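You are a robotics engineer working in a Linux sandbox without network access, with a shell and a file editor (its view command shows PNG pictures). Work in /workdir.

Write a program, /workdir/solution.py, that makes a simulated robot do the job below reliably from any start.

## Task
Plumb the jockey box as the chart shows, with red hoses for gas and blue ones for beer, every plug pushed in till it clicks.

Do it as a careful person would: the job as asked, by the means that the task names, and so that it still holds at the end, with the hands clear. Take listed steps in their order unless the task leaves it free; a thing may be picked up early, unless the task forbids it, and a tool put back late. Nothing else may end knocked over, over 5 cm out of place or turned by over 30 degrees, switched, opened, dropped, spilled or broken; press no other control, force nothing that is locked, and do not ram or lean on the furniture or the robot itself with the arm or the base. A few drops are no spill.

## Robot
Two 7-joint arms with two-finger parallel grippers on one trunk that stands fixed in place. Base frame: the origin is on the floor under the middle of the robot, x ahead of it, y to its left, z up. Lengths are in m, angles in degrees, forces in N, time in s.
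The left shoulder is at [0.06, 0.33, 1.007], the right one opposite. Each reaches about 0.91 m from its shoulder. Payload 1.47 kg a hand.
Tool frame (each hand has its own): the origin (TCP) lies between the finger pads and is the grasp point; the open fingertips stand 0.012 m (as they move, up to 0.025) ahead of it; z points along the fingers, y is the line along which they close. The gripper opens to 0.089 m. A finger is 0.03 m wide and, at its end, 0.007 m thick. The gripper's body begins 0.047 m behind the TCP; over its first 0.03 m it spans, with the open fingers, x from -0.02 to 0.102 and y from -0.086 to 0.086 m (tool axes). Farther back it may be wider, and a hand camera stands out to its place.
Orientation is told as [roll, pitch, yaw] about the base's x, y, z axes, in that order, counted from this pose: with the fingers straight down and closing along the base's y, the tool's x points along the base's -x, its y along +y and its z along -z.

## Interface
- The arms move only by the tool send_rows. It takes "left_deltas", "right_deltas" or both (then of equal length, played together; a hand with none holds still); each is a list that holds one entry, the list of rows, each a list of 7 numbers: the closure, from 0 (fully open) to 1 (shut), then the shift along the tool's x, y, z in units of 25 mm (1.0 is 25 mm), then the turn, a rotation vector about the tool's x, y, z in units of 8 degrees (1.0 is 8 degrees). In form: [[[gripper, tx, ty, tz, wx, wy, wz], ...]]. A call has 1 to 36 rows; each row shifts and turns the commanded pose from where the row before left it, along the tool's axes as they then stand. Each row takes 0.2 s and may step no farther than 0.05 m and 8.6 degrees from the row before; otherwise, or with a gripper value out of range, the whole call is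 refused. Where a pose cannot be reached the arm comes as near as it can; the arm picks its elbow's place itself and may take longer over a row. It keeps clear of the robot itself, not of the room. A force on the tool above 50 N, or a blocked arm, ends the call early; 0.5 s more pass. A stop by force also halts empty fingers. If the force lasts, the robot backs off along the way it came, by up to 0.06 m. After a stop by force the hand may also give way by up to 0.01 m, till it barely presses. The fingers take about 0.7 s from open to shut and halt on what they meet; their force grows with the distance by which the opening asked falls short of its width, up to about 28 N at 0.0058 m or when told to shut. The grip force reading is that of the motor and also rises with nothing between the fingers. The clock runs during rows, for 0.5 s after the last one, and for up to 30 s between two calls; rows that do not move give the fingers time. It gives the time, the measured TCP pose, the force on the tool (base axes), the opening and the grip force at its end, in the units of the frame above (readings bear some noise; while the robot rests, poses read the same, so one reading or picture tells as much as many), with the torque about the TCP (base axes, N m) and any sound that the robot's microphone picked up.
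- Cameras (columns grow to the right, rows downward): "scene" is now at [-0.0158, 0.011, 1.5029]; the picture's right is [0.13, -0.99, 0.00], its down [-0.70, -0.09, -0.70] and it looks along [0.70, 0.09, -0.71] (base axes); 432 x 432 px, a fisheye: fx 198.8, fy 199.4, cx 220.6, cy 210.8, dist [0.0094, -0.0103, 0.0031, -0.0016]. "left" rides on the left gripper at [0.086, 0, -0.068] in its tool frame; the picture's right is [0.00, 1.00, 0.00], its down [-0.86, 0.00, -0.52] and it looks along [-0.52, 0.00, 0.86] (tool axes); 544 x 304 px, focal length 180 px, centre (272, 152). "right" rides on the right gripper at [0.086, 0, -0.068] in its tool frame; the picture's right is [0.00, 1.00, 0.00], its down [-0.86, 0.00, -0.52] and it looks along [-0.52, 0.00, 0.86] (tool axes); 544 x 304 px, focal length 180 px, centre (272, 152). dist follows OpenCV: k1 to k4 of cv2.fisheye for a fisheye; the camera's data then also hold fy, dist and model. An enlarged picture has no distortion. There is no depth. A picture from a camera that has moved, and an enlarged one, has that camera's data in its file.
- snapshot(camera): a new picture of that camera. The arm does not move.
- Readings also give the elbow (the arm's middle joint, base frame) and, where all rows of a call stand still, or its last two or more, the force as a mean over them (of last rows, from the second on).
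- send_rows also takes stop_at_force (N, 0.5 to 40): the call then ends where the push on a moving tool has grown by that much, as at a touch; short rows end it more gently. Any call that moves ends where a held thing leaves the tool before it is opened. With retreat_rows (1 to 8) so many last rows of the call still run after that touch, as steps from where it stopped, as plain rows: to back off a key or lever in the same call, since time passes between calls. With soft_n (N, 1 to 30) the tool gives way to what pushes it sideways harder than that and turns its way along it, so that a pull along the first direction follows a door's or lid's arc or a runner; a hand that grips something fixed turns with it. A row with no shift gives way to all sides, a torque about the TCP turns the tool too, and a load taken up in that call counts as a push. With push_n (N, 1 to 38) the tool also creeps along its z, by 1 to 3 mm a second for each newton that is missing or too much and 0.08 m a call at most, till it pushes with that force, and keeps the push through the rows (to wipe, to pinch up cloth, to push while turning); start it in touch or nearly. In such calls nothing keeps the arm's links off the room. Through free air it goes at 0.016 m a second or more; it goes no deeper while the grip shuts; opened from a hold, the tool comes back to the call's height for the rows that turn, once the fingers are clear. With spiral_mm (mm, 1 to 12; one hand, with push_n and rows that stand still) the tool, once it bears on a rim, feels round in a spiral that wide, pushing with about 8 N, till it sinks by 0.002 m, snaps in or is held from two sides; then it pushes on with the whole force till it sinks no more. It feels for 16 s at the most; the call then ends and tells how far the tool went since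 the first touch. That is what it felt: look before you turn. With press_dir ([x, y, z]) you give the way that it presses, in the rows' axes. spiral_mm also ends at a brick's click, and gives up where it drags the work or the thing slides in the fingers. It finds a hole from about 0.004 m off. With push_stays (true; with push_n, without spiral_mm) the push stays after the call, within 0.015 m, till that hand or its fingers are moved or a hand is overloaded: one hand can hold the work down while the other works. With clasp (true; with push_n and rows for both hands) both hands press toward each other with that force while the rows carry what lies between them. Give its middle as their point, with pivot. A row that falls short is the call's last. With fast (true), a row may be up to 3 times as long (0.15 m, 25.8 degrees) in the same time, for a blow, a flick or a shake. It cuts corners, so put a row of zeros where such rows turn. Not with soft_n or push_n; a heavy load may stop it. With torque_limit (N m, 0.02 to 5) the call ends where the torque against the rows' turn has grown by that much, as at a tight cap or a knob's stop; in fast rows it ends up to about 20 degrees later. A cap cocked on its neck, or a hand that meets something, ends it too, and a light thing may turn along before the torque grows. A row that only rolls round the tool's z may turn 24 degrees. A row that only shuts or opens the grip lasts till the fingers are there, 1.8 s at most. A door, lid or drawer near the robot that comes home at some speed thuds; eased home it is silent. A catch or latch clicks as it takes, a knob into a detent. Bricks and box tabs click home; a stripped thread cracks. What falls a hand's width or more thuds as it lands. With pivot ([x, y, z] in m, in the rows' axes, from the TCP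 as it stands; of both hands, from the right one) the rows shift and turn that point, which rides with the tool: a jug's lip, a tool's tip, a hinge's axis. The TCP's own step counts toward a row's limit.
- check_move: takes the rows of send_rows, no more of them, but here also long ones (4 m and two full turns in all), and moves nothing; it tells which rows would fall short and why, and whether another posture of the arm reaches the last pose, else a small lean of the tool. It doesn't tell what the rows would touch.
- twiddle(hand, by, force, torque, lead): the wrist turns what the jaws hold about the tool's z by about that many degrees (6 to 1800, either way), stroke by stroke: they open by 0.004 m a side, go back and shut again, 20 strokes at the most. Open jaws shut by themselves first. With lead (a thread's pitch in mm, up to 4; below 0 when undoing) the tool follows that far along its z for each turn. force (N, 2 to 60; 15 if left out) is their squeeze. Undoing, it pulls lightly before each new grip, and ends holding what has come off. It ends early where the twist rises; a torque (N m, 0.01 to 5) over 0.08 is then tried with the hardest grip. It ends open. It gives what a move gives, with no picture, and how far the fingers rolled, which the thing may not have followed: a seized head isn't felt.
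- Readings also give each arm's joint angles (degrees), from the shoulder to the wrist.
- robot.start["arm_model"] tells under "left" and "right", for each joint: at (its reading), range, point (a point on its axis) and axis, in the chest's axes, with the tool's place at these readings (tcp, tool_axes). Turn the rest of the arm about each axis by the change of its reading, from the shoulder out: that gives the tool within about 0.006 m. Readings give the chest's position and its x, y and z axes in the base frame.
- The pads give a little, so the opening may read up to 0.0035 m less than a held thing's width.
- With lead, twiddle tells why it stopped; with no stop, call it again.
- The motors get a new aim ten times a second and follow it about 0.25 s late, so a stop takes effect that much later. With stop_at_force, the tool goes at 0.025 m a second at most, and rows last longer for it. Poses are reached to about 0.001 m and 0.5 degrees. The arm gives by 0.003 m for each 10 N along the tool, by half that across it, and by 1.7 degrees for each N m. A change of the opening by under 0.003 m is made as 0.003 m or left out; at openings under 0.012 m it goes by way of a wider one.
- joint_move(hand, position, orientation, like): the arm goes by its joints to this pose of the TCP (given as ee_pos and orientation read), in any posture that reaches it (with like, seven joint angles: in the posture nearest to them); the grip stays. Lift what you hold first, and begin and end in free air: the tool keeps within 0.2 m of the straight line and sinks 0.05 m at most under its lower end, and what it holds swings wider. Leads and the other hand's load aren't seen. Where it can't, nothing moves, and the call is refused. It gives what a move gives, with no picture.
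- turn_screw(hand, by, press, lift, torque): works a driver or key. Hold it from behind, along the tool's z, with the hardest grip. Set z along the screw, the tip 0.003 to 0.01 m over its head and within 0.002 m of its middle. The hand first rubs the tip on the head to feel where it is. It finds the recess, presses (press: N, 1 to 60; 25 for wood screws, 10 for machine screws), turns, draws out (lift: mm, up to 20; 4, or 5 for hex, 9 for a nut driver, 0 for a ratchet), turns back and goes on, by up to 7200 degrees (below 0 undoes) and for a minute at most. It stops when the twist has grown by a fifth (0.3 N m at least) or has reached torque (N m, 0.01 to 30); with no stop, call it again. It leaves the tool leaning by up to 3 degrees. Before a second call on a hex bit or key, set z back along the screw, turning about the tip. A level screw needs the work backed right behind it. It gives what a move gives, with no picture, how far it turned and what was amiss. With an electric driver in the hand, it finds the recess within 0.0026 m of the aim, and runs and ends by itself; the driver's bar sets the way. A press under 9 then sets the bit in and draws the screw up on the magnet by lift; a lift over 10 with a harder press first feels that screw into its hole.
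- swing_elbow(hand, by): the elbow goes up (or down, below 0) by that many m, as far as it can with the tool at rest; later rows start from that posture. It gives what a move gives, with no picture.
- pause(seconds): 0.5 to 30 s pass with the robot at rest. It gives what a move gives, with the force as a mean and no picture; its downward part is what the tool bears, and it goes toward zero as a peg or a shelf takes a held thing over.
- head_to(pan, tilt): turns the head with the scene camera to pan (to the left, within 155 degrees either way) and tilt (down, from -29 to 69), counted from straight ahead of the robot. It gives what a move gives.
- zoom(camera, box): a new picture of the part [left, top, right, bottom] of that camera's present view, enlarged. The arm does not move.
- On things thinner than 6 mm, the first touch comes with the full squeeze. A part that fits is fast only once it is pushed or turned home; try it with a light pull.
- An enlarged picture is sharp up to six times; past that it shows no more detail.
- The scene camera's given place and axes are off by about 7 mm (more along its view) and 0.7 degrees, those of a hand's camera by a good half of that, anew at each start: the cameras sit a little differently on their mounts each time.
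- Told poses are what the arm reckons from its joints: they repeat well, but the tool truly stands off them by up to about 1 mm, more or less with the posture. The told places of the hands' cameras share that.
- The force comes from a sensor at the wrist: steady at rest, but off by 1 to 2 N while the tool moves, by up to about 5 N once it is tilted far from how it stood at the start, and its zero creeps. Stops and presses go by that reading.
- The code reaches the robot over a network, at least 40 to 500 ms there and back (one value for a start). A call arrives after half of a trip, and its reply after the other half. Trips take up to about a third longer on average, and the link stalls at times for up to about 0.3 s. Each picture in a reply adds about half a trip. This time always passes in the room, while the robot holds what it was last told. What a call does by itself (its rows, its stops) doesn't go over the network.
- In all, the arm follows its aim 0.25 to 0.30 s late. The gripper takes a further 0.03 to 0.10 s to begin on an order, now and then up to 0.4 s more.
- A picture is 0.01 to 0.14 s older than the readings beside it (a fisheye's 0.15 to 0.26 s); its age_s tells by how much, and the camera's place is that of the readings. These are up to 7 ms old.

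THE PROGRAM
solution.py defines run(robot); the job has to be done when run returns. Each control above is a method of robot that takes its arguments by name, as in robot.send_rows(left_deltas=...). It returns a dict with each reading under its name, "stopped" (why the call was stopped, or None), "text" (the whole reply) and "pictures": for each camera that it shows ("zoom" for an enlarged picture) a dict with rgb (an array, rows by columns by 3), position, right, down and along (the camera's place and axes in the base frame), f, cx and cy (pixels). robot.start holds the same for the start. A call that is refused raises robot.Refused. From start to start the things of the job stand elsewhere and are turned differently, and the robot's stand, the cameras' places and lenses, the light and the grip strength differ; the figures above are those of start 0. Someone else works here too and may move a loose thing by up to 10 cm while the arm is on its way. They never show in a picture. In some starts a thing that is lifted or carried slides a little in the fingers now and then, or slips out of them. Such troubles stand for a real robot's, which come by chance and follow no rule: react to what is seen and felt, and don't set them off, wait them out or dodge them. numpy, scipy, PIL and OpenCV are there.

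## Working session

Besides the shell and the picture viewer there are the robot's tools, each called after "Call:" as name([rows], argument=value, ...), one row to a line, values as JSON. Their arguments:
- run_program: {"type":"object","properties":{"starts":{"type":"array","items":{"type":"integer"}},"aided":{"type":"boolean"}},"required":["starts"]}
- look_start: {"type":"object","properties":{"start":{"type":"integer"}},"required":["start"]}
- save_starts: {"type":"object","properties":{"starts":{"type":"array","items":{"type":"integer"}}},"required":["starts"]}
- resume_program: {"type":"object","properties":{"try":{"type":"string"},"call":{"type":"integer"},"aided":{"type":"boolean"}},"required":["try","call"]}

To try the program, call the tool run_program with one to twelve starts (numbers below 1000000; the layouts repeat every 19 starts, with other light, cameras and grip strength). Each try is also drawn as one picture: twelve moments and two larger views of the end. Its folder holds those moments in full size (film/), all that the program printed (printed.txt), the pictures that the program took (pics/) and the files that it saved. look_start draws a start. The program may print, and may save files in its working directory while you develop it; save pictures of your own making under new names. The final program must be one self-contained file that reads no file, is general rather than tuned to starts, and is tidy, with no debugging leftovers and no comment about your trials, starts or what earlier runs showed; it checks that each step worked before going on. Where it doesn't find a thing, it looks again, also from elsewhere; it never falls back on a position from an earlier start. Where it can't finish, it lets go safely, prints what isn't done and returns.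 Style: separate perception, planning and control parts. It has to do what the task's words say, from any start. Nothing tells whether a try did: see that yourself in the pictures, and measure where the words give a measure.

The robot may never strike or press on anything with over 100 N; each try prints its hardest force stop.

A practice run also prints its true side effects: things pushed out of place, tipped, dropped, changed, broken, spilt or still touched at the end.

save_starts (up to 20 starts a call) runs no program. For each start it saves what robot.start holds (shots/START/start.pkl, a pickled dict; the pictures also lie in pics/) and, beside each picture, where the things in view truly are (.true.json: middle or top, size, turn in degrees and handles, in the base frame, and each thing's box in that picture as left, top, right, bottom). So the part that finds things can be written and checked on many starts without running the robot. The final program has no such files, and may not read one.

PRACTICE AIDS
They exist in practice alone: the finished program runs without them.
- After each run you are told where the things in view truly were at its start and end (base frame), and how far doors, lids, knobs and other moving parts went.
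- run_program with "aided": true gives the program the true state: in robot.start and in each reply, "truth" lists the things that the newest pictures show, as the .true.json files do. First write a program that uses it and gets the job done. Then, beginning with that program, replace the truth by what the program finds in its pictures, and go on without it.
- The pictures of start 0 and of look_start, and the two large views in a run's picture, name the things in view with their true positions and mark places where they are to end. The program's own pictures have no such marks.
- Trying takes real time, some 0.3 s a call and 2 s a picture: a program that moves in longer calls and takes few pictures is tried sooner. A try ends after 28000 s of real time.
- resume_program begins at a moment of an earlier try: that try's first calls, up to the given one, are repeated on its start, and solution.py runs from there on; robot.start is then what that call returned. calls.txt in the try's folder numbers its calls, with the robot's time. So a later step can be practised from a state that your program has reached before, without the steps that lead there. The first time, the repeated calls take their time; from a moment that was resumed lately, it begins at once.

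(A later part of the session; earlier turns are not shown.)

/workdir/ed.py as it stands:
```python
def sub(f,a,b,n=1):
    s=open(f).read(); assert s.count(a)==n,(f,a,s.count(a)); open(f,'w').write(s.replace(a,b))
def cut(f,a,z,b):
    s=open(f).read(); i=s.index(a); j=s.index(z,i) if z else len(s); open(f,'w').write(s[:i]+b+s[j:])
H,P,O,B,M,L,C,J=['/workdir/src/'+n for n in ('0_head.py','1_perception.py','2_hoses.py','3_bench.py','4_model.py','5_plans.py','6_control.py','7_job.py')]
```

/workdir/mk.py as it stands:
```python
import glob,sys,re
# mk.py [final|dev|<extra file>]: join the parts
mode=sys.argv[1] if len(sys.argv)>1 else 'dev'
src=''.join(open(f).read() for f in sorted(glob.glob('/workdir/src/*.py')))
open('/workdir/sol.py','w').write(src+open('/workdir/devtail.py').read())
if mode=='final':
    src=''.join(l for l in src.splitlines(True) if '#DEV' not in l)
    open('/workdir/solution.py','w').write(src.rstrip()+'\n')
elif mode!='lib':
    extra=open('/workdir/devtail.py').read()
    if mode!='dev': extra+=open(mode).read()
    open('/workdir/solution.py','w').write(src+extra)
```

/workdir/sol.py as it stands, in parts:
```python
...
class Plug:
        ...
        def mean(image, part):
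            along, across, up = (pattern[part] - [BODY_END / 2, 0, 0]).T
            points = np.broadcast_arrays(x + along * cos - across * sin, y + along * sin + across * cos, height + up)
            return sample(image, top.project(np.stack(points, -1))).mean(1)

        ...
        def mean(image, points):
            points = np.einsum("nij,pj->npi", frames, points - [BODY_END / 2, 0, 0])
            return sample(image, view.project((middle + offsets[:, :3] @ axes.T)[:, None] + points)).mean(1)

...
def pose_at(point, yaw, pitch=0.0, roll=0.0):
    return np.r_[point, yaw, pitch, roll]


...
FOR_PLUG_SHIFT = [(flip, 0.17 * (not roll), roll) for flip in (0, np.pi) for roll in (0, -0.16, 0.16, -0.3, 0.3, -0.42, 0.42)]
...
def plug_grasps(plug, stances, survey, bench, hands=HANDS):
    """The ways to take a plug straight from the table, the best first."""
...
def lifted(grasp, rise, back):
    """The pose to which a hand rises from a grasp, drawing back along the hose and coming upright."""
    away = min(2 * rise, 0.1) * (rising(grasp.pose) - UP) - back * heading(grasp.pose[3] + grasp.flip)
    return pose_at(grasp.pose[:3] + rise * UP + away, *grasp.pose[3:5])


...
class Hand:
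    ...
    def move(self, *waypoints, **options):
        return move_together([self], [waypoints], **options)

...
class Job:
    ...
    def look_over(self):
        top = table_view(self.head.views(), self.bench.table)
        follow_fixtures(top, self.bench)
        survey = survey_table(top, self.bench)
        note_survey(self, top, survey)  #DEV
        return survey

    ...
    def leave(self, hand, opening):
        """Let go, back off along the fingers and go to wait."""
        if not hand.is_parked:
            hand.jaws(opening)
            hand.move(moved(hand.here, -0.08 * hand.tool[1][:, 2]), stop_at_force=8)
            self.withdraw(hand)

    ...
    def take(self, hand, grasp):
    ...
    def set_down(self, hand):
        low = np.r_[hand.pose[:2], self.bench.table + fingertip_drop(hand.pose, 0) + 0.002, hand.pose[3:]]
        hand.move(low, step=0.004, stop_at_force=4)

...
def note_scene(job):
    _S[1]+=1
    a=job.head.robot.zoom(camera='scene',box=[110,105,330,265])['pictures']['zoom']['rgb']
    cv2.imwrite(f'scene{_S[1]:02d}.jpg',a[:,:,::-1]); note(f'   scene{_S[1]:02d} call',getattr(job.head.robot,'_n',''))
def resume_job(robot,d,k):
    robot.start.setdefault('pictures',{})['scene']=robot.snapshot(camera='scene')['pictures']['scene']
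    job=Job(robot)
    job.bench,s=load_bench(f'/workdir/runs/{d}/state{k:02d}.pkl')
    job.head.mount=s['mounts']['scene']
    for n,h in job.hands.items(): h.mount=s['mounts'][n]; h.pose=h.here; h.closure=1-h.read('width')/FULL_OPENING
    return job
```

View /workdir/v/a.png

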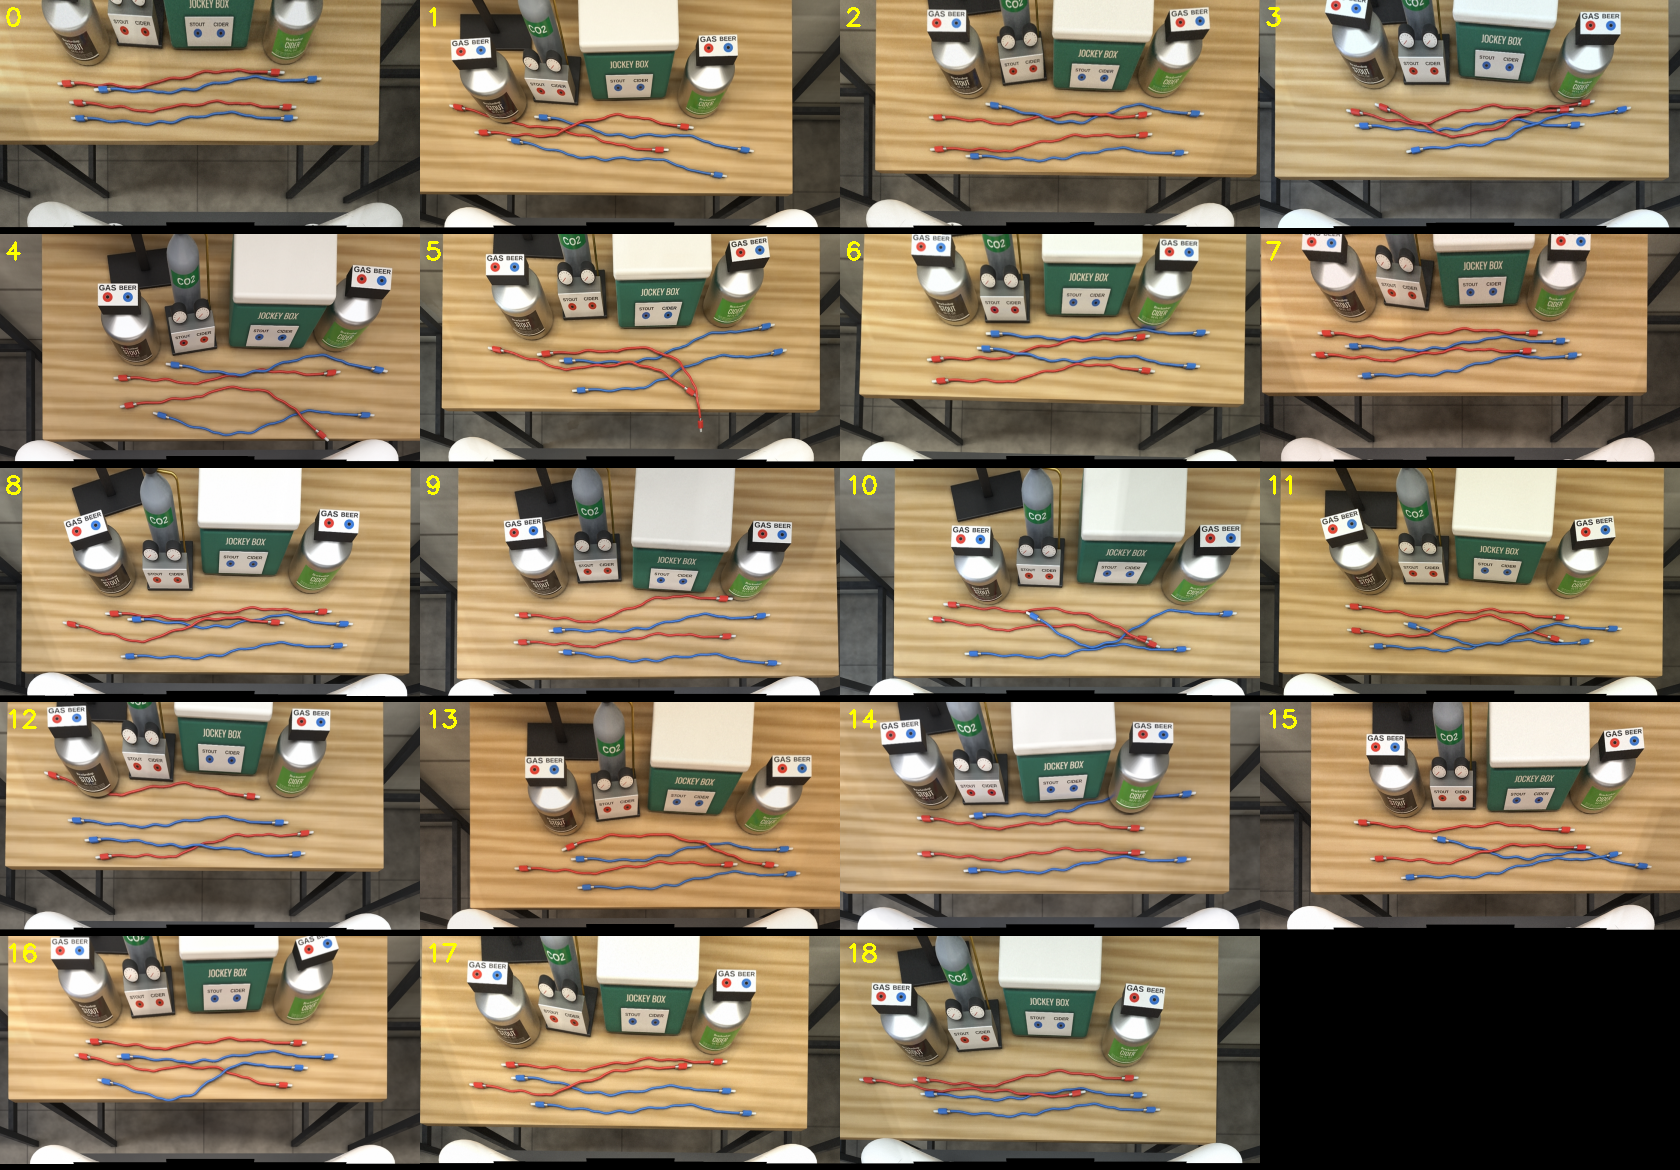

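```bash
cd /workdir && cat e3.py | head -50; cat rd.py; grep SURVEY runs/023_start85/log.txt | head -2; grep SURVEY runs/028_start114/log.txt | head -1; grep SURVEY runs/028_start117/log.txt | head -1; ls runs/023_start85 | head -20; python sm.py 85
```

```text
from ed import *
sub(L,'''    costs = (0.6 * travel + 0.05 * np.abs(turns) + 0.8 * (1 - np.sum(unit(holds - roots) * axes, 1))
             + 3 * np.maximum(-drawn - 0.01, 0) + 2 * np.maximum(stretch(holds, grasp.hand) - 0.6, 0))
    return poses, costs, drawn
''','''    bend = 1 - np.sum(unit(holds - roots) * axes, 1)
    costs = (0.6 * travel + 0.05 * np.abs(turns) + 1.5 * bend + 3 * np.maximum(-drawn - 0.01, 0)
             + 2 * np.maximum(stretch(holds, grasp.hand) - 0.6, 0))
    return poses, np.where(bend < 0.3, costs, 1 + costs), drawn
''')
sub(L,"((drawn > -0.04) | bool(hose.anchor))","((drawn > -0.04) & (effort < 1) | bool(hose.anchor))")
sub(L,'''            found.append((first.difficulty(bench) + cost, [first] + turns))
''','''            cost += 0.6 * any(span_of(other, bench) > span_of(panel, bench) for other in panels if other.colour == panel.colour)
            found.append((first.difficulty(bench) + cost, [first] + turns))
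''')
sub(L,'''def orders(hoses, panels, strands, bench):
    """For each way to begin, the cost and the turns of the easiest order in which to connect these hoses; the best first."""
''','''def span_of(panel, bench):
    return np.linalg.norm(bench.keg_socket(panel).point - panel.point)


def orders(hoses, panels, strands, bench):
    """For each way to begin, the cost and the turns of the easiest order in which to connect these hoses; the best first.

    Of each colour the long connection should come first, as the short one bows out over more of the table.
    """
''')
import glob
def rd(s):
    "START (latest run) or RUN/START"
    r,_,s=s.rpartition('/')
    return sorted(glob.glob(f'/workdir/runs/{r.zfill(3) if r else "*"}_start{s}'))[-1]
SURVEY 1 call 64 {'red': 257.0, 'blue': 258.3} ['r P(0.33,-0.33,-89,1.00)-P(0.32,0.38,92,0.99) 0.648 b0.0', 'r P(0.41,0.38,90,1.00)-P(0.46,-0.32,-93,1.00) 0.648 b0.0', 'b P(0.28,0.23,87,1.00)-P(0.24,-0.48,-94,0.99) 0.649 b0.0', 'b P(0.36,0.26,94,0.99)-P(0.40,-0.45,-84,0.99) 0.649 b0.0']
SURVEY 2 call 141 {'red': 128.6, 'blue': inf} ['r P(0.46,-0.32,-93,1.00)-P(0.41,0.38,90,1.00) 0.648 b0.0', 'r P(0.32,0.38,92,0.99)-none 0.647 b0.0', 'b P(0.28,0.23,87,0.99)-P(0.24,-0.48,-93,0.99) 0.649 b0.0']
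SURVEY 1 call 67 {} ['r P(0.50,-0.25,-91,1.00)-P(0.52,0.46,89,0.99) 0.648 b0.0', 'r P(0.62,-0.21,-92,0.99)-P(0.58,0.50,93,0.99) 0.648 b0.0', 'b P(0.47,-0.26,-90,1.00)-P(0.47,0.45,91,0.99) 0.648 b0.0', 'b P(0.56,0.38,94,1.00)-P(0.59,-0.34,-87,0.98) 0.650 b0.0']
SURVEY 1 call 67 {} ['r P(0.54,-0.38,-82,1.00)-P(0.52,0.30,70,0.99) 0.650 b0.0', 'r P(0.51,0.39,81,0.99)-P(0.52,-0.31,-86,0.95) 0.648 b1.2', 'b P(0.47,-0.35,-88,1.00)-P(0.46,0.36,91,0.99) 0.649 b2.8', 'b P(0.38,0.20,102,0.99)-P(0.52,-0.50,-78,0.98) 0.650 b0.0']
calls.txt
film
film.png
held01.pkl
held02.pkl
held03.pkl
held04.pkl
held05.pkl
held06.pkl
held07.pkl
held08.pkl
log.txt
pics
printed.txt
scene01.jpg
scene02.jpg
scene03.jpg
scene04.jpg
scene05.jpg
scene06.jpg
== /023_start85
 S1@64 L b(.36,.24,94)>box-cider & R b(.40,-.43,-84,r9) o27>keg-cider@-120 P8+ P5+
 S2@141 NONE R b(.24,-.46,-93)>box-stout & L b(.28,.21,87) o27>keg-stout@120 !hose could not be lifted! s04
 S3@191 NONE R b(.24,-.46,-93)>box-stout & L b(.28,.21,86)>keg-stout@120 m0.3 P5+ P5+
 S4@268 NONE L r hose.33(.43,.02,281) o26>(.29,.01,261)
 S5@302 c1,0 NONE L r hose.36(.29,.01,91) o18>(.37,.13,91)
 S6@335 NONE R r hose.15(.40,-.04,-46) o18>(.35,-.16,-66)
 S7@367 c10,0 NONE L r hose.18(.37,.11,53) o18>(.36,.15,73)
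 S8@400 c10,0 NONE R r(.44,-.22,-17,r9) o27>reg-stout & L r(.44,.27,51,r-9) o27>keg-stout@120 !hose could not be lifted! s16
 S9@450 c10,0 NONE R r(.44,-.22,-16,r9) o27>reg-stout & L r(.44,.27,53)>keg-stout@120 m2.7 P8+ P8+
 S10@530 NONE R r hose.06(.33,-.25,-90) o26>(.37,-.24,-70)
 S11@562 L r(.32,.36,84)>reg-cider & R r(.39,-.30,-67)>keg-cider@-150 P8+ P4+
 S12@638
```

```bash
cd /workdir && cat > x2.py <<'E'
def run(robot):
    job=resume_job(robot,'023_start85',1)
    sv=job.look_over(); b=job.bench
    hose=max(sv.hoses,key=lambda h:h.path[:,0].mean())
    end=max(hose.ends,key=lambda e:e.face[1])
    g=plug_grasps(end,FOR_PLUG_SHIFT,sv,b,['left'])[0]
    hand=job.hands['left']
    job.take(hand,g)
    p=g.pose; T=b.table
    way=[lifted(g,0.04,0.005), pose_at([p[0]-0.06,p[1]-0.06,T+0.25],p[3],p[4]), pose_at([0.20,p[1]-0.06,T+0.25],p[3]+0.2,p[4]), pose_at([0.19,0.47,T+0.25],p[3]+0.2,p[4]), pose_at([0.26,0.56,T+0.03],p[3]+0.1,p[4])]
    for w in way:
        hand.move(w,stop_at_force=6); note_scene(job)
    job.set_down(hand); job.leave(hand,0.032)
    job.look_over()
E
python mk.py x2.py
```

```text
(no output)
```

Call:
resume_program(try="runs/023_start85", call=54)

```text
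start 85: the program ran to its end; ended at 141 s after 49 calls; force stops 0; side effects: none; picture: runs/029_start85/film.png
truly, at the start (base frame, m): blue hose middle [0.262, -0.126, 0.744]; blue hose plug middle [0.283, 0.219, 0.748], turned 175.0 degrees; blue hose plug middle [0.24, -0.47, 0.748], turned 173.0 degrees; red hose middle [0.325, 0.025, 0.744]; red hose plug middle [0.318, 0.371, 0.748], turned 179.0 degrees; red hose plug middle [0.332, -0.32, 0.748], turned 179.0 degrees; blue hose middle [0.379, -0.092, 0.744]; blue hose plug middle [0.358, 0.253, 0.748], turned -166.0 degrees; blue hose plug middle [0.4, -0.436, 0.748], turned -155.0 degrees; red hose middle [0.431, 0.028, 0.744]; red hose plug middle [0.411, 0.368, 0.748], turned 179.0 degrees; red hose plug middle [0.46, -0.312, 0.748], turned 128.0 degrees; twin gas regulator middle [0.604, 0.111, 0.873], turned -88.0 degrees; small stout keg middle [0.543, 0.289, 0.823], turned -85.0 degrees
truly, at the end (base frame, m): blue hose middle [0.262, -0.126, 0.744]; blue hose plug middle [0.283, 0.219, 0.748], turned 31.0 degrees; blue hose plug middle [0.24, -0.47, 0.748], turned 173.0 degrees; red hose middle [0.325, 0.025, 0.744]; red hose plug middle [0.318, 0.371, 0.748], turned 174.0 degrees; red hose plug middle [0.332, -0.32, 0.748], turned 177.0 degrees; blue hose middle [0.379, -0.092, 0.744]; blue hose plug middle [0.358, 0.253, 0.748], turned -169.0 degrees; blue hose plug middle [0.4, -0.436, 0.748], turned -163.0 degrees; red hose middle [0.31, 0.228, 0.747]; red hose plug middle [0.259, 0.57, 0.748], turned 178.0 degrees; red hose plug middle [0.4, -0.106, 0.748], turned -113.0 degrees
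```

```bash
cd /workdir && cat scm.py; python - <<'E'
import cv2,glob,numpy as np
d='runs/029_start85'
ims=[cv2.resize(cv2.imread(p),(560,407)) for p in sorted(glob.glob(d+'/scene*.jpg'))[1:5]]
ims+=[cv2.resize(cv2.imread(p)[120:900,150:1550],(560,312)) for p in sorted(glob.glob(d+'/sv*.jpg'))]
ims=[np.vstack([a,np.zeros((407-len(a),560,3),np.uint8)]) for a in ims]
cv2.imwrite('v/a.png',np.vstack([np.hstack(ims[:3]),np.hstack(ims[3:6])]))
E
```

```text
from rd import rd
import sys,glob,cv2,numpy as np
ims=[]
for a in sys.argv[1:]:
    s,ks=a.split(':'); d=rd(s)
    for k in ks.split(','):
        im=cv2.imread(f'{d}/scene{int(k):02d}.jpg'); im=cv2.resize(im,(560,402),interpolation=cv2.INTER_AREA); cv2.putText(im,f'{s}:{k}',(5,25),0,0.8,(0,255,255),2); ims.append(im)
cols=3 if len(ims)!=4 else 2
while len(ims)%cols: ims.append(ims[0]*0)
cv2.imwrite('/workdir/v/sc.png',np.vstack([np.hstack(ims[i:i+cols]) for i in range(0,len(ims),cols)]))
```

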